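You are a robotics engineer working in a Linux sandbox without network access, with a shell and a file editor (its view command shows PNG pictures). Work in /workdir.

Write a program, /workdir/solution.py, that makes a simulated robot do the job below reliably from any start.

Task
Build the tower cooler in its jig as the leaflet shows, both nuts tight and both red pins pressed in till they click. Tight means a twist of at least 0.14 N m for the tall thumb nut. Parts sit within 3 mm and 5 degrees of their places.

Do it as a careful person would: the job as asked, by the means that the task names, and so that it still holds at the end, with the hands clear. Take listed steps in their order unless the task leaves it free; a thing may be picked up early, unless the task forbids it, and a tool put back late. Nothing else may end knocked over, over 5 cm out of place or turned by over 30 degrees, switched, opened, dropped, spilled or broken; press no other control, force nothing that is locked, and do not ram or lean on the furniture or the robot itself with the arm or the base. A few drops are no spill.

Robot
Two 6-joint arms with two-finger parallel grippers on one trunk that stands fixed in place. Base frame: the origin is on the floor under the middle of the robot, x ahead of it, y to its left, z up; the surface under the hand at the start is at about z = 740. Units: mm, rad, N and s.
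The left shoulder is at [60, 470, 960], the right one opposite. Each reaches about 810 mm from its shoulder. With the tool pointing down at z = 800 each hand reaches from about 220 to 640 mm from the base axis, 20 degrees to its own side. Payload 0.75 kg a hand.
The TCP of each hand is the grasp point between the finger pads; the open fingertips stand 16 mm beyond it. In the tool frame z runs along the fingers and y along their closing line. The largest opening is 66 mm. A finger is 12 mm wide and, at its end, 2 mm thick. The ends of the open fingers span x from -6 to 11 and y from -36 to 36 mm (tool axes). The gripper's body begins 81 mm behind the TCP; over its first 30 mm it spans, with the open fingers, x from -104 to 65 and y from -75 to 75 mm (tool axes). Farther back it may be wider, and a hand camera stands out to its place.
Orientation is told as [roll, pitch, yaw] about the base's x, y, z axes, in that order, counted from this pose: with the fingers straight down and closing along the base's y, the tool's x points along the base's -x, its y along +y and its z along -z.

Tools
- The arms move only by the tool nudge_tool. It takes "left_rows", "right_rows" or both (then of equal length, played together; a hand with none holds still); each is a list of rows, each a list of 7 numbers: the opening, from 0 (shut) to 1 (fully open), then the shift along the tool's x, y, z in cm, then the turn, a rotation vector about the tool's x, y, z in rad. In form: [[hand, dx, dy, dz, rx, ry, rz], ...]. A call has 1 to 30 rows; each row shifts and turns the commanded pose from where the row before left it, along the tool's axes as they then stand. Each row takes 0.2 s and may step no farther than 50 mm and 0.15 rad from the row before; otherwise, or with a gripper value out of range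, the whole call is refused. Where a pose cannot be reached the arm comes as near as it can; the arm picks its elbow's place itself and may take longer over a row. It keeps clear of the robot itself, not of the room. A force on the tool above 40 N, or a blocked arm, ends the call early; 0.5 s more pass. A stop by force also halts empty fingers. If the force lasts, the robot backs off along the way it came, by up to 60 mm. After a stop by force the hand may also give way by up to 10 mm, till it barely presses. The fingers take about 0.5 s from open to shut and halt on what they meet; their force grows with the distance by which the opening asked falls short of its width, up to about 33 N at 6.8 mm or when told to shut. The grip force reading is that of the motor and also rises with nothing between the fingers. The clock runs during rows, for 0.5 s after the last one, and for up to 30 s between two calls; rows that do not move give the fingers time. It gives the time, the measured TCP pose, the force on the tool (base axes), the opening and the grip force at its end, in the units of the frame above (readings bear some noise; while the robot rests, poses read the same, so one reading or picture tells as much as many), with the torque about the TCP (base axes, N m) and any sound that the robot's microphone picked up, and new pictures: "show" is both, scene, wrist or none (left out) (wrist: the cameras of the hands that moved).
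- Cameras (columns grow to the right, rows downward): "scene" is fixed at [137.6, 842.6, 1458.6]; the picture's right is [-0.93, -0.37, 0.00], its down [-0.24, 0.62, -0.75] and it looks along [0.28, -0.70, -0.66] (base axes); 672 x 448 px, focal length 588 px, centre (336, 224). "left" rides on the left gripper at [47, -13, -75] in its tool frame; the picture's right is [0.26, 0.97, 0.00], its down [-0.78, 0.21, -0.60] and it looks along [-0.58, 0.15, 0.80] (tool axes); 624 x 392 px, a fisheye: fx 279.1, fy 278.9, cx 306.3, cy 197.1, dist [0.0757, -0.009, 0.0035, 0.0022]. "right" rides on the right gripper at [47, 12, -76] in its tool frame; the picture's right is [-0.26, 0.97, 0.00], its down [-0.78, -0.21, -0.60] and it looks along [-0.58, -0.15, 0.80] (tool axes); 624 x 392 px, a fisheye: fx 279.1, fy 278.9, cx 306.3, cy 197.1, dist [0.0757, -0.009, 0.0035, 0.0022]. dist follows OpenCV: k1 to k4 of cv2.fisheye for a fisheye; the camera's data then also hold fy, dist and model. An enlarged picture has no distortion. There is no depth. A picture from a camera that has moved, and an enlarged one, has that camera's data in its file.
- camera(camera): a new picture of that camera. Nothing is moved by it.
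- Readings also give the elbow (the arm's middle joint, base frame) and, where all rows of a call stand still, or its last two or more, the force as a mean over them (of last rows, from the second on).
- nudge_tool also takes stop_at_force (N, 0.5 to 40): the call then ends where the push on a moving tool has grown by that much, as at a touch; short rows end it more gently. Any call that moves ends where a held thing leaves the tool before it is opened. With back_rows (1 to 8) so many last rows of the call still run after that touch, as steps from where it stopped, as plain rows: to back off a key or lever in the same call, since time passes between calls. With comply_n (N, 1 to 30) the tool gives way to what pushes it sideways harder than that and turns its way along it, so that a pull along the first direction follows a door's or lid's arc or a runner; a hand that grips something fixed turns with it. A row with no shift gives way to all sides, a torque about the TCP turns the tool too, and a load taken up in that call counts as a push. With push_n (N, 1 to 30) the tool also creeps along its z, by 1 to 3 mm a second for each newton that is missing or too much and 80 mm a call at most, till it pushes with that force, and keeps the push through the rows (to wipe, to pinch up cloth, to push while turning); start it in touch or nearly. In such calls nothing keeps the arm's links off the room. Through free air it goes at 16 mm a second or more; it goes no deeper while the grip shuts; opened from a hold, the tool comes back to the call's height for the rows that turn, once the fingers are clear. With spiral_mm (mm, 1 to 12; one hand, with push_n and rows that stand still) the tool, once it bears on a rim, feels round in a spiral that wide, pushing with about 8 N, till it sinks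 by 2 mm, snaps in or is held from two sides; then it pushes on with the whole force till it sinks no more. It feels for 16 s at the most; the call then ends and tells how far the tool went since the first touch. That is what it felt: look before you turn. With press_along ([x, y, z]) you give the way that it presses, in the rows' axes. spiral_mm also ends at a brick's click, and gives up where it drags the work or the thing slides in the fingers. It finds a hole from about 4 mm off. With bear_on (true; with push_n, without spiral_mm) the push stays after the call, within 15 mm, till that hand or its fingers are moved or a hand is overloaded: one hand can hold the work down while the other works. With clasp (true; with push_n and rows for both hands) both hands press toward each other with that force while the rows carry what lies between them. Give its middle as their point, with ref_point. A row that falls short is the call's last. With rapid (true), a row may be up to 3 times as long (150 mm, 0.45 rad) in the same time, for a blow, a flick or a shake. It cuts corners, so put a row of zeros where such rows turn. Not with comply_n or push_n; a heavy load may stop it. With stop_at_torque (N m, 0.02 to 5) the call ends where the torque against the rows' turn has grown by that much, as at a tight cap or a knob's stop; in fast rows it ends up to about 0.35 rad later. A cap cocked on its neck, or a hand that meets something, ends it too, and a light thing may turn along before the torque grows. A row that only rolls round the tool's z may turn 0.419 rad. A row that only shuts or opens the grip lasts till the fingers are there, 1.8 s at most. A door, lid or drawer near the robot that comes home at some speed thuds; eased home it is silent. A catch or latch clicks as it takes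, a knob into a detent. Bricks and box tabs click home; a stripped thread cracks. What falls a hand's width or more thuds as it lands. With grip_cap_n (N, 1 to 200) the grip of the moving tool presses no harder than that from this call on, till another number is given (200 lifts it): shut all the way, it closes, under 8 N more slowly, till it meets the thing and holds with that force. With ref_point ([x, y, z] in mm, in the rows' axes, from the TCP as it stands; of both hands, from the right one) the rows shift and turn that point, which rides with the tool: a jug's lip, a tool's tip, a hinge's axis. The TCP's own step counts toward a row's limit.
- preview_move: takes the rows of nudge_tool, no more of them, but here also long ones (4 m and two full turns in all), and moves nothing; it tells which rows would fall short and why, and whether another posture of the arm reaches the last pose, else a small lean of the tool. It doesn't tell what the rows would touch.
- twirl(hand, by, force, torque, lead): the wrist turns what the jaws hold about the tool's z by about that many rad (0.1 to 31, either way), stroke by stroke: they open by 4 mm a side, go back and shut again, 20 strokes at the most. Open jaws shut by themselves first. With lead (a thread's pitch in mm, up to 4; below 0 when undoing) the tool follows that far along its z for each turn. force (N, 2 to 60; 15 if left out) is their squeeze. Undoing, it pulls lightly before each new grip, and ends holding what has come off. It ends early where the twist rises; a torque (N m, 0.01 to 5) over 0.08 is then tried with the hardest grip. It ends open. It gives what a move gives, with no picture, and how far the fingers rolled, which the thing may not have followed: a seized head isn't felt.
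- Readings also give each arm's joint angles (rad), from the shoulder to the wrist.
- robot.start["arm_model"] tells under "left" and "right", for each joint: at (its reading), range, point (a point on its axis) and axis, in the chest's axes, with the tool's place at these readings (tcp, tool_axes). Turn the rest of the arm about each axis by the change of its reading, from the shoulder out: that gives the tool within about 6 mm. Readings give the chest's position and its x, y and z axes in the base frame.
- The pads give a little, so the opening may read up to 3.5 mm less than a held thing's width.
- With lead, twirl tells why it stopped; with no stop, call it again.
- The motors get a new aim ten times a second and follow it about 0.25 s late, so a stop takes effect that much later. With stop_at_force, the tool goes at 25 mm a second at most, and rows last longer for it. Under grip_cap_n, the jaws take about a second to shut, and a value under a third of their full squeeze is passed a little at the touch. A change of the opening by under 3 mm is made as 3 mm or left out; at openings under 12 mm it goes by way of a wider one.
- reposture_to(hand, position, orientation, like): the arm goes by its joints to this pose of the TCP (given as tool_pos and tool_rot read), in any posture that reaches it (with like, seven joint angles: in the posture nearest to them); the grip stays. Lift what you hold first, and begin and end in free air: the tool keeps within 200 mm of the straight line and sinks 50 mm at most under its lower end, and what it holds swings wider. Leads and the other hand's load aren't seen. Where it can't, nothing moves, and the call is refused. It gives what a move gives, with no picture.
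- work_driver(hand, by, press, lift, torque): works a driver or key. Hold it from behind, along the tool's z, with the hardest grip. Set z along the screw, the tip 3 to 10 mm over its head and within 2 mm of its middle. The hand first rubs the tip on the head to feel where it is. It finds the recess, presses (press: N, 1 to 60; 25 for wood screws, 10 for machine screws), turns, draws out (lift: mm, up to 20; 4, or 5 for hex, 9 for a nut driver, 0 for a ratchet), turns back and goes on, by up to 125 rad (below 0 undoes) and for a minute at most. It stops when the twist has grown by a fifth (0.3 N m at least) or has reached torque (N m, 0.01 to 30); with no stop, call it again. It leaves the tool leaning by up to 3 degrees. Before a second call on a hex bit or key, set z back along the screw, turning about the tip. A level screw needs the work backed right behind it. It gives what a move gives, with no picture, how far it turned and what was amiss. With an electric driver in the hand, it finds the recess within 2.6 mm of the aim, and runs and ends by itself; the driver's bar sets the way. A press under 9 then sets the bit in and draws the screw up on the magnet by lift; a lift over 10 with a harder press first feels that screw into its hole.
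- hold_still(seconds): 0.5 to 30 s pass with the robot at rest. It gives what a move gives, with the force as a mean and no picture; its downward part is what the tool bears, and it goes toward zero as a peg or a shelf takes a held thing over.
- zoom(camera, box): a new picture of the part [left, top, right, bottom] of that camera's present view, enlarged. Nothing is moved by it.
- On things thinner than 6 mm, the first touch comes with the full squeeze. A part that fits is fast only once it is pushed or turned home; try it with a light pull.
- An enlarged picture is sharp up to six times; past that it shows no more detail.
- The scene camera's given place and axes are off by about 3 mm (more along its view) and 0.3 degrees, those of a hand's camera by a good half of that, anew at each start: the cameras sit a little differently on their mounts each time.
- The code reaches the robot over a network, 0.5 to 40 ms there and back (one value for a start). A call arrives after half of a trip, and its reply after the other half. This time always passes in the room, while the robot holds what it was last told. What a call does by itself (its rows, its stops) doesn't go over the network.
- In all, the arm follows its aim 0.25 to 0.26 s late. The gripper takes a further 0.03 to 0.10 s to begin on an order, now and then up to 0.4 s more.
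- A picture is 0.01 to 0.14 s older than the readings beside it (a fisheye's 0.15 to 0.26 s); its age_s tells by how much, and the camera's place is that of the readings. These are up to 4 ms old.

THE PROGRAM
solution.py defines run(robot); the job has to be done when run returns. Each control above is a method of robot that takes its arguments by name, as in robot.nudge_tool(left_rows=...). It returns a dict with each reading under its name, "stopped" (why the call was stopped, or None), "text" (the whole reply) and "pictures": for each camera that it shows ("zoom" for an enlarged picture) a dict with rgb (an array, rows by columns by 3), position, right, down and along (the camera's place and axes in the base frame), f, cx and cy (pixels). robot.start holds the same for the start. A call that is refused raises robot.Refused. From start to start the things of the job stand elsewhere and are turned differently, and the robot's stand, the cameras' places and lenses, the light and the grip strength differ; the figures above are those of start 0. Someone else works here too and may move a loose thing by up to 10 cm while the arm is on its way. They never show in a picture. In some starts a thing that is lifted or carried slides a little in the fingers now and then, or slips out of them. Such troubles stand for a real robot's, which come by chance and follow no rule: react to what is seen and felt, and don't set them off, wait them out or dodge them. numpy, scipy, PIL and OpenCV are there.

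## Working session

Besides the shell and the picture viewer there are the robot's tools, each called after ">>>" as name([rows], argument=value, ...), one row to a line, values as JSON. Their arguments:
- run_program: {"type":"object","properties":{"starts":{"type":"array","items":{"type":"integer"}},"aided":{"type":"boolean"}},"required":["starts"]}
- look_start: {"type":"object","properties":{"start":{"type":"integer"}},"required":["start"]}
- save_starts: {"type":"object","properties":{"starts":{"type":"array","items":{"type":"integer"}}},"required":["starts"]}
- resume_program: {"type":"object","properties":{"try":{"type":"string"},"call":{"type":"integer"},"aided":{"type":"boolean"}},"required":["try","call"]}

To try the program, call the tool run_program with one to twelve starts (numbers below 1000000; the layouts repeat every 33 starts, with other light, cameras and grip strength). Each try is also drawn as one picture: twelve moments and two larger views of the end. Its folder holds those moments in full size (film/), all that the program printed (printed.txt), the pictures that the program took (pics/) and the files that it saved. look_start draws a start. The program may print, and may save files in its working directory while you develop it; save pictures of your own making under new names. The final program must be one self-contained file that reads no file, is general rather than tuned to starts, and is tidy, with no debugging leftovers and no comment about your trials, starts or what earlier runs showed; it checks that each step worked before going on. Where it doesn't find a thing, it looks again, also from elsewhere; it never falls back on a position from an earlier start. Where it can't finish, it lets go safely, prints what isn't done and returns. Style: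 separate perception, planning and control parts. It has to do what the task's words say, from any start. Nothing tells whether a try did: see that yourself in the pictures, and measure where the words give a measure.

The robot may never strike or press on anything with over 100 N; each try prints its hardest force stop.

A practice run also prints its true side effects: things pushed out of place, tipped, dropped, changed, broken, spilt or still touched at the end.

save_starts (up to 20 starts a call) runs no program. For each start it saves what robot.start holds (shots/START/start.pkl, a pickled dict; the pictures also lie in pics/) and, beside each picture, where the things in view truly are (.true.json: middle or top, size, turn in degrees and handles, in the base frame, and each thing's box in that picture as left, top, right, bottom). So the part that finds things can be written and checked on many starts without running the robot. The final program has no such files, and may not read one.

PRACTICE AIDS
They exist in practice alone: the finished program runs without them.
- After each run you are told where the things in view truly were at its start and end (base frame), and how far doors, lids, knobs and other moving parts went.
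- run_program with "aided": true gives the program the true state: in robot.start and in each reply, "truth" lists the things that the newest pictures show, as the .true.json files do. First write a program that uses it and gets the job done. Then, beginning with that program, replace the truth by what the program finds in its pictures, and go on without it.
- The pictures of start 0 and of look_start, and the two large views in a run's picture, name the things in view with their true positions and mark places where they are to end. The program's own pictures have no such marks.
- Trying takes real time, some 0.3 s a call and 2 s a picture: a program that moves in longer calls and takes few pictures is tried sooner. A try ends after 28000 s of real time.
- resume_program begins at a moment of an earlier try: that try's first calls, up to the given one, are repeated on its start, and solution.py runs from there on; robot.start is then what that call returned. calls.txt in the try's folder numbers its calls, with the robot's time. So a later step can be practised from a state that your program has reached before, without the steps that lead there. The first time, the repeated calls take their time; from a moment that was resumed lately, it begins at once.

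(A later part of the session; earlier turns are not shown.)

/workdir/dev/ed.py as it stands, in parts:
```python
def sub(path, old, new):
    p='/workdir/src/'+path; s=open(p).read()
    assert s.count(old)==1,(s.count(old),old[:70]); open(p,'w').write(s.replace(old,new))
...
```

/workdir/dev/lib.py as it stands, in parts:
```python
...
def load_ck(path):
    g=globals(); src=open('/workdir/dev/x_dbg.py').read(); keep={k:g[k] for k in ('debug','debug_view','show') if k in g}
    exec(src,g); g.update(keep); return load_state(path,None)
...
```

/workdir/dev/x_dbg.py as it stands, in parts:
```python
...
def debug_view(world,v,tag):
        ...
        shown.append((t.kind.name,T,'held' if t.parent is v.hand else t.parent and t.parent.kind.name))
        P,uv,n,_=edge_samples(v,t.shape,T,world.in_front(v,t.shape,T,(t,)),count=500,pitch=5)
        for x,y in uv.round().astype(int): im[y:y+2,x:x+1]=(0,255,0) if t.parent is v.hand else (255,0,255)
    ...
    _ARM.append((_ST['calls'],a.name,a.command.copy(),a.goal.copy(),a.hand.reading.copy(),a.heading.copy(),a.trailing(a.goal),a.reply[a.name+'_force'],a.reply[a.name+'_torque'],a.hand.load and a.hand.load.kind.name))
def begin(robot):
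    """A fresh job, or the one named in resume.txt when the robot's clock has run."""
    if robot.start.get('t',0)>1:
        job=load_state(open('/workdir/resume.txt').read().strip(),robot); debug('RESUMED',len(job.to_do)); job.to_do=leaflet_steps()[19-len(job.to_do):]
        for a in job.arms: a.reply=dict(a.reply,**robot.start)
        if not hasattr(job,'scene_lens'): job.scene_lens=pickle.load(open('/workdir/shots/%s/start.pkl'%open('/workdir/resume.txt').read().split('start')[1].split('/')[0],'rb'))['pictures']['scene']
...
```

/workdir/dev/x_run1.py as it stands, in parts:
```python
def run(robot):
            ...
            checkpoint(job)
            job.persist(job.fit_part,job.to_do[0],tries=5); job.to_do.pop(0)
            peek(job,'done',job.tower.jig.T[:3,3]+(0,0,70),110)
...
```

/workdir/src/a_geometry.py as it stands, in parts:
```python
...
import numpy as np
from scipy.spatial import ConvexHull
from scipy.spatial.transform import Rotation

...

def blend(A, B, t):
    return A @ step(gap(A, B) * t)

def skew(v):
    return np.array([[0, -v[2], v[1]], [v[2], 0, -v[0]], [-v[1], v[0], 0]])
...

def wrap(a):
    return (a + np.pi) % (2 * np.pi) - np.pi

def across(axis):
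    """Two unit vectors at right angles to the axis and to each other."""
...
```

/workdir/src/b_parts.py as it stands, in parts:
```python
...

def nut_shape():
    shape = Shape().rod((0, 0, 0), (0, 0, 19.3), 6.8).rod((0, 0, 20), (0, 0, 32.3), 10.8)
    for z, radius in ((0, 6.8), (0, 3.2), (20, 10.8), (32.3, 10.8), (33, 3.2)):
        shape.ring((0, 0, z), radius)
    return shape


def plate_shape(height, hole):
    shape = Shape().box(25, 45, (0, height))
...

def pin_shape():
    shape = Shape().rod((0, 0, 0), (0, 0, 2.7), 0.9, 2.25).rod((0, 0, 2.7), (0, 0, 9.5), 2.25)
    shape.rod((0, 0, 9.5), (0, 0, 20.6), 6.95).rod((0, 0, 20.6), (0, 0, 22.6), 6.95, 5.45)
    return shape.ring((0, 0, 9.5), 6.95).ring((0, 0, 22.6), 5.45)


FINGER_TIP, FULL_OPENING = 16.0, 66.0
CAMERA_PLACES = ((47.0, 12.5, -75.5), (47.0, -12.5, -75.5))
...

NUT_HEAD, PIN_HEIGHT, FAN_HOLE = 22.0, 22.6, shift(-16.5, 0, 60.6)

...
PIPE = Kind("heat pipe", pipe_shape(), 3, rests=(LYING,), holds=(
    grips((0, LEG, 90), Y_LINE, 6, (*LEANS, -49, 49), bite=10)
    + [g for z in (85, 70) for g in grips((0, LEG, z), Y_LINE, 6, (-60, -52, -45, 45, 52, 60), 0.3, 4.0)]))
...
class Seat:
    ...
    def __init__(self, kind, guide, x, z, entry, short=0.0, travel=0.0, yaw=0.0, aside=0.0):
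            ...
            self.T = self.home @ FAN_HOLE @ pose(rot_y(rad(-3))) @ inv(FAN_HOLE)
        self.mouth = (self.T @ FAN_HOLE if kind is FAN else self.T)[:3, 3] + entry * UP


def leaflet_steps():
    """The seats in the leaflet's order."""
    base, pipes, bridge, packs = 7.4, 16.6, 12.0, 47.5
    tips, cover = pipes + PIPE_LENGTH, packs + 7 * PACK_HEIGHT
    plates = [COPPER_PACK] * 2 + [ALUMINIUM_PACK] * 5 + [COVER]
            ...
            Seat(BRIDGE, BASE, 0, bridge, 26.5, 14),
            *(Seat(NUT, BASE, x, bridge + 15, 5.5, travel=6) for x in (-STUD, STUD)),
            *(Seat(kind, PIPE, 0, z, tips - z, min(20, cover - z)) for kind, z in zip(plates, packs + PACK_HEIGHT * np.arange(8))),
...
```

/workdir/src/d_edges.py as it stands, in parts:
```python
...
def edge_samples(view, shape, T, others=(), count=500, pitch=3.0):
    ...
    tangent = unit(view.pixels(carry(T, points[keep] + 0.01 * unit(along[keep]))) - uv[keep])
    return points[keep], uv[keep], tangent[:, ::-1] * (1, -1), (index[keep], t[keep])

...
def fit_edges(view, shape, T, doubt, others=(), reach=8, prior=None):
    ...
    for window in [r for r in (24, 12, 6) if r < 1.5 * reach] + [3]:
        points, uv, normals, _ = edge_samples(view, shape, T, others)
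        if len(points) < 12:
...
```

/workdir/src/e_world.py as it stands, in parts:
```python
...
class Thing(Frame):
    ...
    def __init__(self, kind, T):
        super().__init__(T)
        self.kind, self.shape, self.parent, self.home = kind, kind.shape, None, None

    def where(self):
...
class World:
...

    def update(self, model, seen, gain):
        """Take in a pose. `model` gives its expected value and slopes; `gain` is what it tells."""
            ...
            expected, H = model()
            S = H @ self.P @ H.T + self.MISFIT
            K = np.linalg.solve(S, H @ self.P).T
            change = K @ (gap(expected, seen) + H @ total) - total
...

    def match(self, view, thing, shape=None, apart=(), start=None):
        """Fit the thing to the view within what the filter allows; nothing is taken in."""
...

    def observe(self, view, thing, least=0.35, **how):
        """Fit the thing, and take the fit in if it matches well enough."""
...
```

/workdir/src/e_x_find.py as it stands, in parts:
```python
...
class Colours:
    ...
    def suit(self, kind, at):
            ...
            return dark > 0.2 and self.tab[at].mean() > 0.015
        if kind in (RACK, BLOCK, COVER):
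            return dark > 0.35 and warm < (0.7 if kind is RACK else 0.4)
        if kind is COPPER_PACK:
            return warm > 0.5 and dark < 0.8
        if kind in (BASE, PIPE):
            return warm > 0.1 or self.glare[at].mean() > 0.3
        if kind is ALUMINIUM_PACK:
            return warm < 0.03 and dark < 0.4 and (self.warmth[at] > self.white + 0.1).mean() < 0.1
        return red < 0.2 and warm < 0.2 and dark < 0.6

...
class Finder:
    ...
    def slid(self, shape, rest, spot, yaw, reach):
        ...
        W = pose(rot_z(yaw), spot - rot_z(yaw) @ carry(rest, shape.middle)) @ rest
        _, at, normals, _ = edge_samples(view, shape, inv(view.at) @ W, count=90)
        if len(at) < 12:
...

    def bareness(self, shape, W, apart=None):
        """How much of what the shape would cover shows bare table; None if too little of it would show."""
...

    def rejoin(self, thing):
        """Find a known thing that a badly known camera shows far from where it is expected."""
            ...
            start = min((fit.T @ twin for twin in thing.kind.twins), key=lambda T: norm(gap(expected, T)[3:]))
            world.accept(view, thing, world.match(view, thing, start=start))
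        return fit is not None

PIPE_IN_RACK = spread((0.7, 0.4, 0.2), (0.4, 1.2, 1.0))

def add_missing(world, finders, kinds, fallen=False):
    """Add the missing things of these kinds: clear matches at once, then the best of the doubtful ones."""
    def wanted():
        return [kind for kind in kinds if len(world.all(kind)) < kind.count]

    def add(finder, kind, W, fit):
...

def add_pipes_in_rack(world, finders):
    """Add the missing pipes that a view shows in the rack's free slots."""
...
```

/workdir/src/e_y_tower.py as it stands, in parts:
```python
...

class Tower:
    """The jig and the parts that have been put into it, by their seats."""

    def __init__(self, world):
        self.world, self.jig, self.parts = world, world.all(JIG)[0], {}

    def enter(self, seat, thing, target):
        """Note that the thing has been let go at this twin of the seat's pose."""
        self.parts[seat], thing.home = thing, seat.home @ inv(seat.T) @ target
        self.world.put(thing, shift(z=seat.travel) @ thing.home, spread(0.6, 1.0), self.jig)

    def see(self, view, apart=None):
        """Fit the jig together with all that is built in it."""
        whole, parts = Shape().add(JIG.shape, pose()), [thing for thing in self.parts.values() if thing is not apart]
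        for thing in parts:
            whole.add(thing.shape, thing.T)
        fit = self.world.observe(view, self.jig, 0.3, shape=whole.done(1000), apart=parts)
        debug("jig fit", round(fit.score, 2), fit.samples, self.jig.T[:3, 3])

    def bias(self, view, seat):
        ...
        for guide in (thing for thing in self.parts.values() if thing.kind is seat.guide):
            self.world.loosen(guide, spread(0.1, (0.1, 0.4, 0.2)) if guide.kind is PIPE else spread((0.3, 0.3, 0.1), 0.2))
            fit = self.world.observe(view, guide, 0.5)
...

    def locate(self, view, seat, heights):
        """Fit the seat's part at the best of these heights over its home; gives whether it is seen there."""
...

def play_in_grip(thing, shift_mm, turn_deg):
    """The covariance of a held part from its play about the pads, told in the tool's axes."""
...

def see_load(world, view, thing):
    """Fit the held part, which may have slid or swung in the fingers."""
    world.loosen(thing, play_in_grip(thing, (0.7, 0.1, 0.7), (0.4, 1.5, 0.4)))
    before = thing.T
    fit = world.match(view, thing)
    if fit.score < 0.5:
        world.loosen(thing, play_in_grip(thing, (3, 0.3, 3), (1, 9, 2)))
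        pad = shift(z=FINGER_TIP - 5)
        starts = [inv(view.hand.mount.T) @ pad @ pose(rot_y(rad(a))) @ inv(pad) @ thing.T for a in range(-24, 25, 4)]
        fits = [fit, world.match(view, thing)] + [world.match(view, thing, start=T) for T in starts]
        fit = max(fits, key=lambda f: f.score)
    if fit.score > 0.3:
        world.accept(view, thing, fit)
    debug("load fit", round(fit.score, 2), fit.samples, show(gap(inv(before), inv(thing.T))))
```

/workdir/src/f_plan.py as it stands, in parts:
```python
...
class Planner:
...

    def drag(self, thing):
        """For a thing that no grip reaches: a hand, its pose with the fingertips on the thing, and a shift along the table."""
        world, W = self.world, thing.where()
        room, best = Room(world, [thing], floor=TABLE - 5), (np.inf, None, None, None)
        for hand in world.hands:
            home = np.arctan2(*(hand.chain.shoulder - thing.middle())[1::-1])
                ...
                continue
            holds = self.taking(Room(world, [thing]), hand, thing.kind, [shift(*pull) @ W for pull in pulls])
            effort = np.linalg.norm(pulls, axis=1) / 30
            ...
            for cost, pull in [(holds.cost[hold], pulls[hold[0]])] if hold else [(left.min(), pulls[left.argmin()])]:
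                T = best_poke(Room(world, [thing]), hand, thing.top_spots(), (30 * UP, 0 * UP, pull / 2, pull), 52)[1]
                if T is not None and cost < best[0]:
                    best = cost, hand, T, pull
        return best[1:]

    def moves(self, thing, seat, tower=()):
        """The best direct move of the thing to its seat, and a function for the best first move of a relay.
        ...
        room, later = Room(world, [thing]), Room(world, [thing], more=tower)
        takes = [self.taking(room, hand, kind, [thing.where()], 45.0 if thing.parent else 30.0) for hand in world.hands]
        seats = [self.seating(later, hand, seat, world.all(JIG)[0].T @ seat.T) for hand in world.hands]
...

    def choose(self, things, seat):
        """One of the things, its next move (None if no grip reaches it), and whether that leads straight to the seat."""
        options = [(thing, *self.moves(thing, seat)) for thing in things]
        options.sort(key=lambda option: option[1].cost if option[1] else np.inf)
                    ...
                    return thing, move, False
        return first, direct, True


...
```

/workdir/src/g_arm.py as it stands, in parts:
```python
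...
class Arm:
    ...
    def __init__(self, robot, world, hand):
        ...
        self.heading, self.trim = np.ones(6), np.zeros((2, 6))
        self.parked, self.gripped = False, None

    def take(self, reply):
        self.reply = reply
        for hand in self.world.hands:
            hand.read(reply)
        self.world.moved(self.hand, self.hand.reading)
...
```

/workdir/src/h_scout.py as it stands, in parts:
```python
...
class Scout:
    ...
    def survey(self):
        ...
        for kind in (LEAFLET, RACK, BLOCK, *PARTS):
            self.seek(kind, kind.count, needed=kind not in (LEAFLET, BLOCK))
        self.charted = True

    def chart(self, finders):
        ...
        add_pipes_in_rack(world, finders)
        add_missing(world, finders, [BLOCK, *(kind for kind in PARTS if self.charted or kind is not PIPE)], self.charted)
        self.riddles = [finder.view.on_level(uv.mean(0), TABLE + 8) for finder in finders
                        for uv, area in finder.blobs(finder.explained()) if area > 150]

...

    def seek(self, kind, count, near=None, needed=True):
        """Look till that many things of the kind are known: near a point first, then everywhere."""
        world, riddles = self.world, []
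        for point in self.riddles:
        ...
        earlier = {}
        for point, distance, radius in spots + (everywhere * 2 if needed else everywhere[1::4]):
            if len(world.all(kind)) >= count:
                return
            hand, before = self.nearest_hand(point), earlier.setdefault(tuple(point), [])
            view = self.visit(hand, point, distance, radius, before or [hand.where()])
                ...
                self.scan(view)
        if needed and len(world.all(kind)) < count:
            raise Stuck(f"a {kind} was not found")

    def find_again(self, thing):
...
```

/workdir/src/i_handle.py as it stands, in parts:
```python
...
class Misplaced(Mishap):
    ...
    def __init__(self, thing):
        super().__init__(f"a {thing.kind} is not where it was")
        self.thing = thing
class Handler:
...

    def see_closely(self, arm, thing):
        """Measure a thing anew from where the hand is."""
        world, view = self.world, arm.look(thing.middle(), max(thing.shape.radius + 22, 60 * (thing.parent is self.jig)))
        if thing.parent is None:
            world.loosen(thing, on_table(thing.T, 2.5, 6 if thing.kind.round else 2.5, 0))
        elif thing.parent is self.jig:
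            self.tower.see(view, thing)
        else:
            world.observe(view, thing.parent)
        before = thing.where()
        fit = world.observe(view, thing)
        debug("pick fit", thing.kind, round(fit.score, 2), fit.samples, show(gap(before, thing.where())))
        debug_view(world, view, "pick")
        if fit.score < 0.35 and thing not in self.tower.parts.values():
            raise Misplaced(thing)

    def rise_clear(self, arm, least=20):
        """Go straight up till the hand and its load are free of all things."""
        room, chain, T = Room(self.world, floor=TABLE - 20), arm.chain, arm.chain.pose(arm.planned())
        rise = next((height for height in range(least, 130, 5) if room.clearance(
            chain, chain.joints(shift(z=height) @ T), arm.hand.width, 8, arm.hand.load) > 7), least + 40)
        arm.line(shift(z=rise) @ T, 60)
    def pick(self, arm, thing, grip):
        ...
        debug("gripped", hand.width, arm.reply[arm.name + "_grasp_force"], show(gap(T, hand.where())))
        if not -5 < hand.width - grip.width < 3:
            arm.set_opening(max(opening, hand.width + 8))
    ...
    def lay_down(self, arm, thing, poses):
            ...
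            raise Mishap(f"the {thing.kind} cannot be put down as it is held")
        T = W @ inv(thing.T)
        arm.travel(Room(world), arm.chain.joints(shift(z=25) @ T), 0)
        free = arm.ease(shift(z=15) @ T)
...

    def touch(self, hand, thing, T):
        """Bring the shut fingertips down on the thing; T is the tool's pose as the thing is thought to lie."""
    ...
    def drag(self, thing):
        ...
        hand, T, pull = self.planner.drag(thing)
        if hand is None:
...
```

View /workdir/v/m.png

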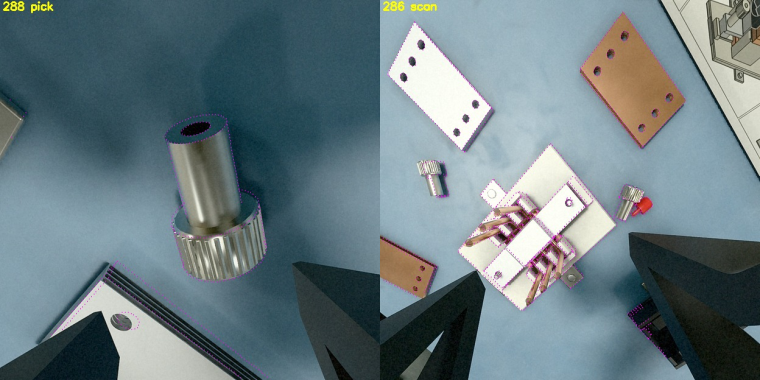

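```bash
cd /workdir; cp -r src /tmp/src_022; cat > /tmp/e.py <<'E'
from ed import *
# ---- geometry / parts
cut('a_geometry.py','def blend(','def skew(','')
cut('a_geometry.py','def wrap(','def across(','')
sub('a_geometry.py','from scipy.spatial import ConvexHull\n','from scipy.optimize import linear_sum_assignment\nfrom scipy.spatial import ConvexHull\n')
sub('a_geometry.py','''def skew(v):''','''def turn_about(point, turn_deg):
    """The pose of a turn about a point, by a rotation vector in degrees."""
    return shift(*point) @ pose(rot_vec(rad(turn_deg))) @ inv(shift(*point))


def skew(v):''')
cut('b_parts.py','def nut_shape():','def plate_shape','''def nut_shape():
    shape = Shape().rod((0, 0, 0), (0, 0, 20), 7).rod((0, 0, 20.5), (0, 0, 32.6), 11)
    for z, radius in ((0, 7), (0, 3.2), (20.5, 11), (32.6, 11), (33, 3.2)):
        shape.ring((0, 0, z), radius)
    return shape


''')
cut('b_parts.py','def pin_shape():','FINGER_TIP, FULL','''def pin_shape():
    shape = Shape().rod((0, 0, 0), (0, 0, 2.7), 0.9, 2.35).rod((0, 0, 2.7), (0, 0, 9.5), 2.35)
    shape.rod((0, 0, 9.5), (0, 0, 20.7), 7.05).rod((0, 0, 20.7), (0, 0, 22.7), 7.05, 5.55)
    return shape.ring((0, 0, 9.5), 7.05).ring((0, 0, 22.7), 5.55)


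''')
sub('b_parts.py','NUT_HEAD, PIN_HEIGHT, FAN_HOLE = 22.0, 22.6, shift(-16.5, 0, 60.6)','NUT_HEAD, FAN_HOLE = 22.0, shift(-16.5, 0, 60.6)')
sub('b_parts.py','grips((0, LEG, 90), Y_LINE, 6, (*LEANS, -49, 49), bite=10)','grips((0, LEG, 86), Y_LINE, 6, (*LEANS, -49, 49), bite=6)')
sub('b_parts.py','5.5, travel=6)','5.5, travel=6.3)')

# ---- edges / world
cut('d_edges.py','def seek(',None,'''def seek(view, shape, T, doubt, others=(), start=None, most=200):
    """Find the shape within the covariance about T: coarsely first, up to `most` pixels from the start."""
    start = T if start is None else start
    points, uv, normals, _ = edge_samples(view, shape, start, others, 200)
    if len(points) < 12:
        return Fit(T)
    J = edge_slopes(view, start, points, normals)
    reach = min(3 * np.sqrt(np.percentile(np.einsum("ij,jk,ik->i", J, doubt, J), 90)), most)
    if reach > 8:
        slide, _ = slide_match(view, uv, normals, reach, 2 if reach < 30 else 4)
        weight = 20 / len(points)
        start = start @ step(np.linalg.solve(weight * J.T @ J + np.linalg.inv(doubt), weight * J.T @ (normals @ slide)))
    return fit_edges(view, shape, start, doubt, others, min(reach, 12), T)
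''')
sub('d_edges.py','''tangent[:, ::-1] * (1, -1), (index[keep], t[keep])''','''tangent[:, ::-1] * (1, -1)''')
sub('d_edges.py','points, uv, normals, _ = edge_samples(view, shape, T, others)','points, uv, normals = edge_samples(view, shape, T, others)')
sub('d_edges.py','points, uv, normals, _ = edge_samples(view, shape, start','points, uv, normals = edge_samples(view, shape, start')
sub('e_x_find.py','_, at, normals, _ = edge_samples','_, at, normals = edge_samples')
sub('e_world.py','''        self.kind, self.shape, self.parent, self.home = kind, kind.shape, None, None
''','''        self.kind, self.parent, self.home, self.tints = kind, None, None, []

    @property
    def shape(self):
        return self.kind.shape
''')
sub('e_world.py','def update(self, model, seen, gain):','def update(self, model, seen, gain, misfit):')
sub('e_world.py','''            S = H @ self.P @ H.T + self.MISFIT
            K''','''            S = H @ self.P @ H.T + misfit
            K''')
cut('e_world.py','    def match(self','    def observe(self','''    def match(self, view, thing, shape=None, apart=(), play=0.0, **where):
        """Fit the thing to the view within what the filter and some more play allow; nothing is taken in."""
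        shape = shape or thing.shape
        T, H = self.expect(view, thing)
        others = self.in_front(view, shape, T, (thing, *apart))
        return seek(view, shape, T, H @ self.P @ H.T + self.MISFIT + play, others, **where)

    def match_widely(self, view, thing, play, changes, good):
        """Unless the thing matches well as expected, try it changed in these ways; it gets the play if that helps."""
        fit, T = self.match(view, thing), self.expect(view, thing)[0]
        if fit.score < good:
            other = max((self.match(view, thing, play=play, start=T @ change, most=28) for change in changes), key=lambda f: f.score)
            if other.score > fit.score + 0.07:
                debug("widely", round(fit.score, 2), round(other.score, 2))
                self.loosen(thing, play)
                return other
        return fit

    def accept(self, view, thing, fit):
        """Take in a fit. The size of a small round thing tells little about how far away it is."""
        depth = np.r_[inv(fit.T)[:3, 3], 0, 0, 0] * 0.2 / thing.shape.radius * thing.kind.round
        self.update(lambda: self.expect(view, thing), fit.T, fit.info, self.MISFIT + np.outer(depth, depth))

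''')
sub('e_x_find.py','world.match(view, thing, start=start))','world.match(view, thing, start=start, most=6))')

# ---- plates
sub('e_x_find.py','if kind in (RACK, BLOCK, COVER):','if kind in (RACK, BLOCK):')
sub('e_x_find.py','''        if kind is COPPER_PACK:
            return warm > 0.5 and dark < 0.8
''','''        if kind in PLATES:
            return True
''')
sub('e_x_find.py','''        if kind is ALUMINIUM_PACK:
            return warm < 0.03 and dark < 0.4 and (self.warmth[at] > self.white + 0.1).mean() < 0.1
''','')
cut('e_x_find.py','    def bareness(self','    def rejoin(','''    def shown(self, shape, W, apart=None):
        """The pixels that the shape would cover and nothing else explains; None if too little of it would show."""
        self.world.aim_view(self.view)
        T = inv(self.view.at) @ W
        seen = carry(T, shape.cloud[::5])
        if seen[:, 2].min() < 30 or self.view.inside(self.view.pixels(seen)).mean() < 0.7:
            return None
        inside = silhouette(self.view, shape, T) > 0
        shown = inside & (self.explained(apart) == 0)
        return shown if shown.sum() > max(0.5 * inside.sum(), 30) else None

    def bareness(self, shape, W, apart=None):
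        """How much of what the shape would cover shows bare table; None if too little of it would show."""
        shown = self.shown(shape, W, apart)
        return None if shown is None else self.colours.bare[shown].mean()

    def note_tint(self, thing):
        shown, colours = self.shown(thing.shape, thing.T, thing), self.colours
        if shown is not None:
            thing.tints.append((np.median(colours.light[shown]), np.percentile(colours.warmth[shown], 70) - colours.white))

''')
sub('e_x_find.py','''        return [kind for kind in kinds if len(world.all(kind)) < kind.count]
''','''        groups = [PLATES if kind in PLATES else (kind,) for kind in kinds if kind not in (COPPER_PACK, COVER)]
        return [group[len(group) // 2] for group in groups if sum(kind.count - len(world.all(kind)) for kind in group) > 0]
''')
sub('e_x_find.py','''"""Add the missing things of these kinds: clear matches at once, then the best of the doubtful ones."""''','''"""Add the missing things of these kinds: clear matches at once, then the best of the doubtful ones.

    Every plate is first taken for an aluminium pack."""''')
sub('e_x_find.py','''def add_pipes_in_rack(''','''def sort_plates(world, finders):
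    """Tell the loose plates apart by their colours in all views so far: in a single one, they may glare or be shaded."""
    looks = {COPPER_PACK: (-0.1, 0.4), ALUMINIUM_PACK: (0, -0.05), COVER: (-1, 0)}
    loose = [thing for thing in world.things if thing.kind in PLATES and thing.parent is None]
    kinds = [kind for kind in PLATES for _ in range(kind.count - sum(thing not in loose for thing in world.all(kind)))]
    costs = np.zeros((len(loose), len(kinds)))
    for thing, row in zip(loose, costs):
        for finder in finders:
            finder.note_tint(thing)
        light, warmth = np.transpose(thing.tints or [looks[thing.kind]])
        look = np.array([np.clip(light, -1, 0).mean(), min(warmth.max(), 0.4)])
        row[:] = [norm((look - looks[kind]) * (1, 2.5)) ** 2 for kind in kinds]
    for thing, index in zip(loose, linear_sum_assignment(costs)[1]):
        if thing.kind is not kinds[index]: debug("plate", thing.T[:2, 3].round(), thing.kind, "->", kinds[index], np.round(thing.tints, 1).tolist())
        thing.kind = kinds[index]


def add_pipes_in_rack(''')
sub('h_scout.py','''self.charted)
        self.riddles''','''self.charted)
        sort_plates(world, finders)
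        self.riddles''')

# ---- scout
sub('h_scout.py','''            self.seek(kind, kind.count, needed=kind not in (LEAFLET, BLOCK))
''','''            if not self.seek(kind, kind.count, thorough=kind not in (LEAFLET, BLOCK)) and kind is RACK:
                raise Stuck("the pipe rack was not found")
''')
cut('h_scout.py','    def seek(self','        world, riddles = self.world, []','''    def seek(self, kind, count, near=None, thorough=True):
        """Look till that many things of the kind are known, near a point first, then everywhere; gives whether they are."""
''')
sub('h_scout.py','''(everywhere * 2 if needed else everywhere[1::4]):
            if len(world.all(kind)) >= count:
                return
''','''(everywhere * 2 if thorough else everywhere[1::4]):
            if len(world.all(kind)) >= count:
                break
''')
sub('h_scout.py','''        if needed and len(world.all(kind)) < count:
            raise Stuck(f"a {kind} was not found")
''','''        return len(world.all(kind)) >= count
''')

# ---- tower
cut('e_y_tower.py','class Tower:','    def see(self','''class Tower:
    """The jig and the parts that have been put into it, by their seats."""

    def __init__(self, world):
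        self.world, self.jig, self.parts, self.fastened = world, world.all(JIG)[0], {}, set()

    def enter(self, seat, thing, target):
        """Note that the thing has been let go at this twin of the seat's pose."""
        self.parts[seat], thing.home = thing, seat.home @ inv(seat.T) @ target
        self.settle(seat, seat.travel)

    def settle(self, seat, height=0.0):
        """Take the seat's part to be in its place, but for the play that it has there."""
        thing = self.parts[seat]
        play = PIPE_IN_SLOT if thing.kind is PIPE else spread((0.5, 0.5, 0.2), (0.3, 0.3, 0.6))
        self.world.put(thing, shift(z=height) @ thing.home, play, self.jig)

''')
sub('e_y_tower.py','spread((0.3, 0.3, 0.1), 0.2))','spread((0.3, 0.3, 0), (0, 0, 0.2)))')
cut('e_y_tower.py','    def locate(self','def play_in_grip','''    def locate(self, view, seat, expected):
        """Fit the seat's part at the expected height over its home, or wherever else it shows better; gives whether it is seen."""
        world, thing = self.world, self.parts[seat]

        def place(height):
            doubt = spread((0.8, 0.8, 1.2), 2.0) if height == expected else spread((1.5, 1.5, 2), 4)
            return world.put(thing, shift(z=height) @ thing.home, doubt, self.jig)

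        self.see(view, thing)
        heights = [expected, *np.arange(0.01, seat.travel + seat.entry + 3, 3)]
        place(max(heights, key=lambda height: world.match(view, place(height)).score + 0.06 * (height == expected)))
        fit = world.observe(view, thing, 0.42)
        debug("seated fit", round(fit.score, 2), fit.samples, show(gap(thing.home, thing.T)))
        debug_view(world, view, "seated")
        return fit.score >= 0.42 and gap(thing.home, thing.T)[2] > -4.5

    def in_line(self, seat):
        """Whether the seat's part stands upright in its guides, at whatever height."""
        off = gap(self.parts[seat].home, self.parts[seat].T)
        return norm(off[:2]) < 2.8 and norm(off[3:5]) < rad(7)

    def sits(self, seat, height=0.0):
        """Whether the seat's part is at this height over its home."""
        thing = self.parts[seat]
        off = gap(shift(z=height) @ thing.home, thing.T)
        return norm(off[:2]) < 2.5 and -3.5 < off[2] < 2.5 and norm(off[3:]) < rad(4)


''')
cut('e_y_tower.py','def see_load(',None,'''def see_load(world, view, thing):
    """Fit the held part, which may have slid, swung or rolled in the fingers."""
    world.loosen(thing, play_in_grip(thing, (0.7, 0.1, 0.7), (0.4, 1.5, 0.4)))
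    before = thing.T
    changes = [inv(thing.T) @ turn_about((0, 0, FINGER_TIP - 5), (0, swing, roll)) @ thing.T
               for swing in range(-24, 25, 6) for roll in ((0, -6, 6) if thing.kind is PIPE else (0,))]
    fit = world.match_widely(view, thing, play_in_grip(thing, (3, 0.3, 3), (1.5, 9, 4)), changes, 0.7)
    if fit.score > 0.3:
        world.accept(view, thing, fit)
    debug("load fit", round(fit.score, 2), fit.samples, show(gap(inv(before), inv(thing.T))))


def match_lying(world, view, thing):
    """Fit a part on the table, which may have been nudged, and may lie tipped or on the edge of something."""
    world.loosen(thing, on_table(thing.T, 2.5, 6 if thing.kind.round else 2.5, 0))
    middle, axes = thing.shape.middle, adjoint(shift(*thing.shape.middle))
    ways = [rot_z(side)[:, 0] @ thing.T[:3, :3] for side in rad(np.arange(0, 360, 45))]
    return world.match_widely(view, thing, axes @ spread(2, 7) @ axes.T, [turn_about(middle, 10 * way) for way in ways], 0.55)
''')
for f in ('e_x_find.py',):
    s=open('/workdir/src/'+f).read().replace('PIPE_IN_RACK','PIPE_IN_SLOT'); open('/workdir/src/'+f,'w').write(s)

# ---- planner
sub('f_plan.py','''    def drag(self, thing):
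        """For a thing that no grip reaches: a hand, its pose with the fingertips on the thing, and a shift along the table."""
        world, W = self.world, thing.where()
        room, best = Room(world, [thing], floor=TABLE - 5), (np.inf, None, None, None)
''','''    def huddle(self, thing, shove):
        """The thing and, with `shove`, the loose parts that lie against it, which the fingers may push aside."""
        cloud = carry(thing.where(), thing.shape.cloud)
        return [thing] + [other for other in self.world.things if shove and other.parent is None and other.kind in PARTS
                          and other.shape.distance(carry(inv(other.T), cloud), 12) < 12]

    def drag(self, thing, shove):
        """For a thing that no grip reaches: a hand, its pose with the fingertips on the thing, and a shift along the table."""
        world, W, apart = self.world, thing.where(), self.huddle(thing, shove)
        room, best = Room(world, apart, floor=TABLE - 5), (np.inf, None)
''')
sub('f_plan.py','holds = self.taking(Room(world, [thing]), hand, thing.kind, [shift','holds = self.taking(Room(world, apart), hand, thing.kind, [shift')
sub('f_plan.py','T = best_poke(Room(world, [thing]), hand,','T = best_poke(Room(world, apart), hand,')
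sub('f_plan.py','''                    best = cost, hand, T, pull
        return best[1:]
''','''                    best = cost, (hand, T, pull)
        return best[1]
''')
sub('f_plan.py','def moves(self, thing, seat, tower=()):','def moves(self, thing, seat, tower=(), shove=False):')
sub('f_plan.py','''        takes = [self.taking(room, hand, kind, [thing.where()], 45.0''','''        about = Room(world, self.huddle(thing, shove))
        takes = [self.taking(about, hand, kind, [thing.where()], 45.0''')
sub('f_plan.py','''    def choose(self, things, seat):''','''    def choose(self, things, seat, shove=False):''')
sub('f_plan.py','self.moves(thing, seat)) for thing in things]','self.moves(thing, seat, shove=shove)) for thing in things]')
sub('f_plan.py','''        return first, direct, True
''','''        return (first, direct, True) if direct or shove else self.choose(things, seat, True)
''')

# ---- arm
sub('g_arm.py','self.parked, self.gripped = False, None','self.parked, self.gripped, self.clicks = False, None, 0')
sub('g_arm.py','''        self.reply = reply
        for hand''','''        self.reply = reply
        self.clicks += any(sound in str(reply.get("heard")) for sound in ("snap", "click"))
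        for hand''')

# ---- handler
sub('i_handle.py','f"a {thing.kind} is not where it was"','f"the {thing.kind} is not where it was"')
cut('i_handle.py','    def see_closely(self','    def rise_clear(','''    def see_closely(self, arm, thing):
        """Measure a thing anew from where the hand is."""
        world, view = self.world, arm.look(thing.middle(), max(thing.shape.radius + 22, 60 * (thing.parent is self.jig)))
        if thing.parent is self.jig:
            self.tower.see(view, thing)
        elif thing.parent:
            world.observe(view, thing.parent)
        before = thing.where()
        kind, fit = thing.kind, world.match(view, thing) if thing.parent else match_lying(world, view, thing)
        if fit.score >= 0.35:
            world.accept(view, thing, fit)
        debug("pick fit", thing.kind, round(fit.score, 2), fit.samples, show(gap(before, thing.where())))
        debug_view(world, view, "pick")
        if fit.score < 0.35 and thing not in self.tower.parts.values():
            raise Misplaced(thing)
        if kind in PLATES:
            sort_plates(world, [Finder(world, view)])
            if thing.kind is not kind:
                raise Mishap(f"what looked like the {kind} is the {thing.kind}")

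''')
sub('i_handle.py','if not -5 < hand.width - grip.width < 3:','if not -min(5, grip.width / 3) < hand.width - grip.width < 3:')
cut('i_handle.py','''        T = W @ inv(thing.T)
        arm.travel''','    def touch(self','''        arm.travel(Room(world), arm.chain.joints(shift(z=45 if thing.kind is PIPE else 25) @ W @ inv(thing.T)), 1)
        rack = world.all(RACK)[0]
        slot = inv(rack.T) @ W
        if thing.kind is PIPE:
            world.observe(arm.look(rack.middle(), 90), rack)
            W = rack.T @ slot
        T = W @ inv(thing.T)
        free = [arm.ease(shift(z=height) @ T) for height in ((40, 35, 28, 21, 14) if thing.kind is PIPE else (15,))][0]
        for height in (7, 1, -3, -6):
            if arm.ease(shift(z=height) @ T, height > 0) > free + 2:
                break
        W = shift(*(thing.where() - W)[:2, 3]) @ W
        self.release(arm)
        world.put(thing, *((slot, 4 * PIPE_IN_SLOT, rack) if thing.kind is PIPE else (W, on_table(W, 2, 3))))
        arm.line(shift(z=30) @ hand.where(), 80, rest=1)

''')
sub('i_handle.py','''        hand, T, pull = self.planner.drag(thing)
        if hand is None:
            raise Stuck(f"a {thing.kind} is out of reach")
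''','''        plan = self.planner.drag(thing, False) or self.planner.drag(thing, True)
        if plan is None:
            raise Stuck(f"the {thing.kind} is out of reach")
        hand, T, pull = plan
''')
sub('i_handle.py','''harder each time; gives the arm and whether it clicked."""''','''harder each time, till it clicks."""''')
cut('i_handle.py','''        for push in pushes:''','    def line_up(','''        for push in pushes:
            if not arm.clicks:
                T[2, 3] = hand.where()[2, 3]
                arm.press([T] * 3, [-push * UP] * 3)
                debug("pushed", push, hand.where()[:3, 3] - thing.top_spots()[0], arm.force(), arm.clicks)
        arm.line(shift(z=35) @ T, 60)
        arm.set_opening(30)

''')
sub('i_handle.py','def insert(self, arm, thing, seat, target):','def insert(self, arm, thing, seat, target, wider):')
sub('i_handle.py','rub(now, 1 + rubs, 2 + rubs)','rub(now, 1 + rubs + wider, 2 + rubs)')
cut('i_handle.py','''        return now - lowest
''',None,'''        if not -3.5 < now - lowest < min(3.5, 0.55 * seat.entry):
            return False
        if thing.kind.round:
            self.measure(arm, thing, seat)
        return norm(offset()[:2]) < 4.5

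    def seat_part(self, arm, thing, seat):
        target = self.line_up(arm, thing, seat)
        for wider in (0, 0.5, 1):
            if self.insert(arm, thing, seat, target, wider):
                self.release(arm)
                self.tower.enter(seat, thing, target)
                arm.line(shift(z=35) @ arm.hand.where(), 80, rest=1)
                return
            arm.line(self.jig.T @ shift(z=seat.entry + 30) @ target @ inv(thing.T), 60)
        arm.hand.shunned.append(self.jig.T @ target @ inv(thing.T))
        raise Mishap(f"the {thing.kind} would not go into its seat")

    def inspect(self, seat, height=0.0):
        """Whether the seat's part is this high over its home; in doubt, it is looked at from elsewhere too."""
        tower, scout, thing = self.tower, self.scout, self.tower.parts[seat]
        arm, other = sorted(scout.arms, key=lambda arm: arm.parked)
        middle, radius, earlier = thing.middle(), max(thing.shape.radius + 20, 70), [arm.hand.where()]
        seen = carry(inv(arm.hand.where() @ arm.hand.mount.T), middle)
        if norm(seen) < min(260, 1.6 * seen[2]) and tower.locate(arm.look(middle, radius), seat, height) and tower.sits(seat, height):
            return True
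        for hand in (arm.hand, arm.hand, other.hand, other.hand):
            view = scout.visit(hand, middle, 200, radius + 20, earlier)
            earlier.append(hand.where())
            if view and tower.locate(view, seat, height):
                return tower.sits(seat, height)
        raise Misplaced(tower.parts.pop(seat))
''')
sub('i_handle.py','or may be let go; gives how much is missing."""','or may be let go; gives whether it is in."""')

# ---- nuts
cut('j_fasten.py','TIGHT, BEARING','def screw_down','''BEARING, FREE_RUNNING = 0.15, 0.07


def is_tight(twists):
    """Whether two sweeps have shown the 0.14 N m asked for and the wrist's friction; at first more is tried for."""
    return len(twists) > 1 and sorted(twists)[-2] >= max(0.17, 0.24 - 0.006 * len(twists))


def wring(arm, T, span):
    """Turn the nut at T: by long strokes till it bears, then by sweeps of a few degrees, in which
    the pads do not creep and the twist (N m) can be read. Gives whether it became tight."""
    def squeeze_and_roll(opening, angle, **options):
        stopped = arm.roll(opening, angle, **options)["stopped"]
        debug("wrung", round(turned / 6.283, 2), round(np.degrees(angle)), round(arm.twist(), 3), arm.hand.width, arm.reply[arm.name + "_grasp_force"], arm.force(), bool(stopped))
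        if arm.hand.width < NUT_HEAD - 9:
            arm.roll(wide, 0.0)
            raise Mishap("the fingers have missed the nut")
        return BEARING if stopped else arm.twist()

    wide, turned, twists, doubt = NUT_HEAD + 6, 0.0, [], 0
    arm.poise(T)
    for dry in range(8):
        arm.roll(wide, (-1) ** dry * min(span / 2, rad(20)))
        if arm.centre(T) < 1.5 and dry > 1:
            break
    while not is_tight(twists) and turned < 11 * 2 * np.pi and len(twists) < 40:
        start = rad((-12, 0, -6)[len(twists) % 3]) if doubt else -span / 2
        arm.roll(wide, start)
        arm.centre(T @ shift(z=1.5 * (len(twists) > 12)))
        if doubt:
            twists.append(max(squeeze_and_roll(0.0, start + angle) for angle in rad([4, 8, 12])))
            doubt = 2 if twists[-1] > FREE_RUNNING else doubt - 1
        else:
            twist = squeeze_and_roll(NUT_HEAD - 4.5 if turned < 2 * np.pi else 0.0, span / 2, stop_at_torque=BEARING)
            turned, doubt = turned + span, int(twist > 0.1 or arm.hand.width < NUT_HEAD - 3 or turned > 7.5 * 2 * np.pi)
    arm.roll(wide, 0.0)
    debug("twists", np.round(twists, 2))
    return is_tight(twists)


''')
sub('j_fasten.py','''"""Tighten the nut that stands on its stud; gives the arm and whether the nut became tight."""''','''"""Tighten the nut that stands on its stud."""''')
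sub('j_fasten.py','''    return arm, tight
''','''    if not tight:
        raise Mishap("the nut has not become tight")


def press_home(handler, seat):
    """Press the pin that stands in its hole till it clicks."""
    if not any(arm.clicks for arm in handler.scout.arms):
        handler.poke(seat, (8, 14, 20, 25, 29, 33))
    if not any(arm.clicks for arm in handler.scout.arms):
        raise Mishap("the pin has not clicked")
''')
sub('j_fasten.py','# Control: turning a nut','# Control: turning the nuts and pressing the pins')

# ---- job
sub('k_job.py','''        self.robot, self.world, self.to_do = robot, World(robot.start), leaflet_steps()
''','''        self.robot, self.world, self.to_do, self.done = robot, World(robot.start), leaflet_steps(), []
''')
sub('k_job.py','''        self.tower = self.handler = None
''','''        self.tower = self.handler = self.seat = self.trouble = None
''')
cut('k_job.py','        trouble = None\n','    def recover(','''        self.trouble = None
        for _ in range(tries):
            try:
                if self.trouble:
                    self.recover()
                return action(*args)
            except (Mishap, self.robot.Refused) as trouble:
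                print(f"{trouble}; trying again")
                debug("TROUBLE", repr(trouble))
                self.trouble = trouble
        raise Stuck(str(self.trouble))

''')
sub('k_job.py','def recover(self, trouble):','def recover(self):')
sub('k_job.py','[trouble.thing] if isinstance(trouble, Misplaced) else []','[self.trouble.thing] if isinstance(self.trouble, Misplaced) else []')
sub('k_job.py','seat, T = self.to_do[0], inv','seat, T = self.seat or self.to_do[0], inv')
sub('k_job.py','''            self.scout.seek(seat.kind, sum(other.kind is seat.kind for other in self.tower.parts) + 1)
''','''            if not self.scout.seek(seat.kind, sum(other.kind is seat.kind for other in self.tower.parts) + 1):
                raise Stuck(f"no {seat.kind} was found")
''')
cut('k_job.py','    def fit_part(self','    def prepare(','''    def fit_part(self, seat):
        """Seat the part unless it is there, check it, and fasten it if it is a nut or a pin."""
        handler, tower, self.seat = self.handler, self.tower, seat
        if seat not in tower.parts:
            handler.seat_part(*self.fetch(seat), seat)
        sits = handler.inspect(seat, seat.travel)
        if not sits and not seat.travel and tower.in_line(seat):
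            handler.poke(seat, (4, 7))
            sits = handler.inspect(seat)
        if not sits and not (seat.travel and tower.in_line(seat)):
            tower.parts.pop(seat)
            raise Mishap(f"the {seat.kind} does not sit in its place")
        if seat.travel:
            (screw_down if seat.kind is NUT else press_home)(handler, seat)
            if not handler.inspect(seat) and gap(tower.parts[seat].home, tower.parts[seat].T)[2] > 4.5:
                raise Mishap(f"the {seat.kind} has not gone down")
        tower.settle(seat)

    def take_step(self, seat):
        """Fit a part, after checking the loose ones that it will shut in, and after a mishap the last one too."""
        if seat not in self.tower.parts:
            for other in self.done:
                if not other.travel and (seat.covers(other) or self.trouble and other is self.done[-1]):
                    self.fit_part(other)
        self.fit_part(seat)

''')
cut('k_job.py','''        while self.to_do:
            self.persist(self.fit_part''','    def withdraw(','''        while self.to_do:
            self.advance()

    def advance(self):
        for arm in self.arms:
            arm.clicks = 0
        self.persist(self.take_step, self.to_do[0])
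        self.done.append(self.to_do.pop(0))

''')
sub('k_job.py','''                    self.recover(None)''','''                    self.trouble = None
                    self.recover()''')
sub('b_parts.py','''[:3, 3] + entry * UP
''','''[:3, 3] + entry * UP

    def covers(self, other):
        """Whether this part locks the other one, which till then only stands or hangs in its place."""
        same_side = self.home[0, 3] * other.home[0, 3] > 0
        return self.kind is BRIDGE and other.kind is PIPE or self.kind is PIN and other.kind is FAN and same_side
''')
sub('e_y_tower.py','self.world, self.jig, self.parts, self.fastened = world, world.all(JIG)[0], {}, set()','self.world, self.jig, self.parts = world, world.all(JIG)[0], {}')
E
cd dev; PYTHONPATH=. python3 /tmp/e.py && python3 - <<'E'
import re
s=open('x_dbg.py').read()
s=s.replace('P,uv,n,_=edge','P,uv,n=edge')
s=s.replace("job.to_do=leaflet_steps()[19-len(job.to_do):]\n","upgrade(job)\n")
s=s.replace("def begin(robot):","""def upgrade(job):
    new=leaflet_steps(); n=19-len(job.to_do)
    job.tower.parts={next(q for q in new if q.kind is s.kind and norm((q.home-s.home)[:3,3])<2):t for s,t in job.tower.parts.items()}
    job.to_do,job.done,job.seat,job.trouble=new[n:],new[:n],None,None
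    for t in job.world.things: t.__dict__.setdefault('tints',[])
    for a in job.arms: a.clicks=0
def begin(robot):""")
open('x_dbg.py','w').write(s)
s=open('x_run1.py').read().replace("job.persist(job.fit_part,job.to_do[0],tries=5); job.to_do.pop(0)","job.advance()"); open('x_run1.py','w').write(s)
s=open('lib.py').read().replace('P,uv,n,_=edge','P,uv,n=edge'); open('lib.py','w').write(s)
E
python3 build.py x_dbg.py x_run1.py; python3 names.py; cat t3.py | head -40
```

```text
2668 lines
once: ['__getattr__', '__repr__', 'build', 'persistent_id', 'persistent_load', 'reducer_override']
attr? ['min']
# offline planner test on true layouts
from t2 import *
def layout(s):
    S=pickle.load(open(f'../shots/{s}/start.pkl','rb')); w=World(S); T=truth(s)
    p=[t for t in T if 'pipe' in t['name']][1]['centre']; z=np.zeros((6,6))
    jig=w.put(Thing(JIG,None),shift(p[0]-71,p[1]+200,740),z); rack=w.put(Thing(RACK,None),shift(p[0]-1,p[1],740),z)
    w.put(Thing(BLOCK,None),shift(p[0]+25,p[1]-155,740),z); w.put(Thing(LEAFLET,None),shift(jig.T[0,3]+228,jig.T[1,3],740),z)
    for x in RACK_PLACES: w.put(Thing(PIPE,None),shift(x,0,4),z,rack)
    for t in T:
        k=NAMES[t['name']]
        if k is PIPE: continue
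        yaw=rad(t['yaw']+90); W=pose(rot_z(yaw))@k.rests[0]; W[:2,3]+=t['centre'][:2]-carry(W,k.shape.middle)[:2]; W[2,3]+=740
        w.put(Thing(k,None),W,z)
    for dx in (0,40): w.put(Thing(PIN,None),shift(300+dx,p[1]-120,740)@pose(rot_z(1+dx))@PIN.rests[0],z)
    tm=TableMap(); P=tm.points; tm.bare=(P[...,0]>jig.T[0,3]-240)&(P[...,0]<900)&(abs(P[...,1]-jig.T[1,3])<550)
    tm.find_rim()
    if s==3: w.all(LEAFLET)[0].T[1,3]-=80
    return w,jig,tm
if __name__=='__main__':
  for s in map(int,sys.argv[1:]):
    w,jig,tm=layout(s); pl=Planner(w,tm); built=[]; out=[]; t0=time.time(); S=leaflet_steps(); z=np.zeros((6,6))
    for i,seat in enumerate(S):
        if S[i-1].kind is not seat.kind:
            for t in w.all(seat.kind):
                m=pl.rescue(t,seat,S[:i])
                if m: out.append(f'RESCUE {t.kind} {t.middle()[:2].round()}->{m.target[:2,3].round()}'); w.put(t,m.target,z)
    for seat in S:
        things=[t for t in w.all(seat.kind) if t not in built]
        if not things: continue
        for k in range(5):
            t,m,direct=pl.choose(things,seat)
            if m is None:
                h,T,pull=pl.drag(t)
                if h is None: out.append(f'{seat.kind}:NONE {t.middle()[:2].round()}'); break
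                out.append(f'DRAG{h.name[0]}{t.middle()[:2].round()}{pull[:2].round()}L{np.degrees(lean_of(T)):.0f}'); w.put(t,shift(*pull)@t.T,z); continue
            out.append(f"{seat.kind.name[:3]}:{'' if direct else 'R'}{m.hand.name[0]}{m.cost:.0f}")
            if direct: break
            w.put(t,m.target,z)
        w.put(t,seat.home,np.zeros((6,6)),jig); built.append(t)
    print(s,jig.T[:2,3],' '.join(out),'%.1fs'%(time.time()-t0))
```

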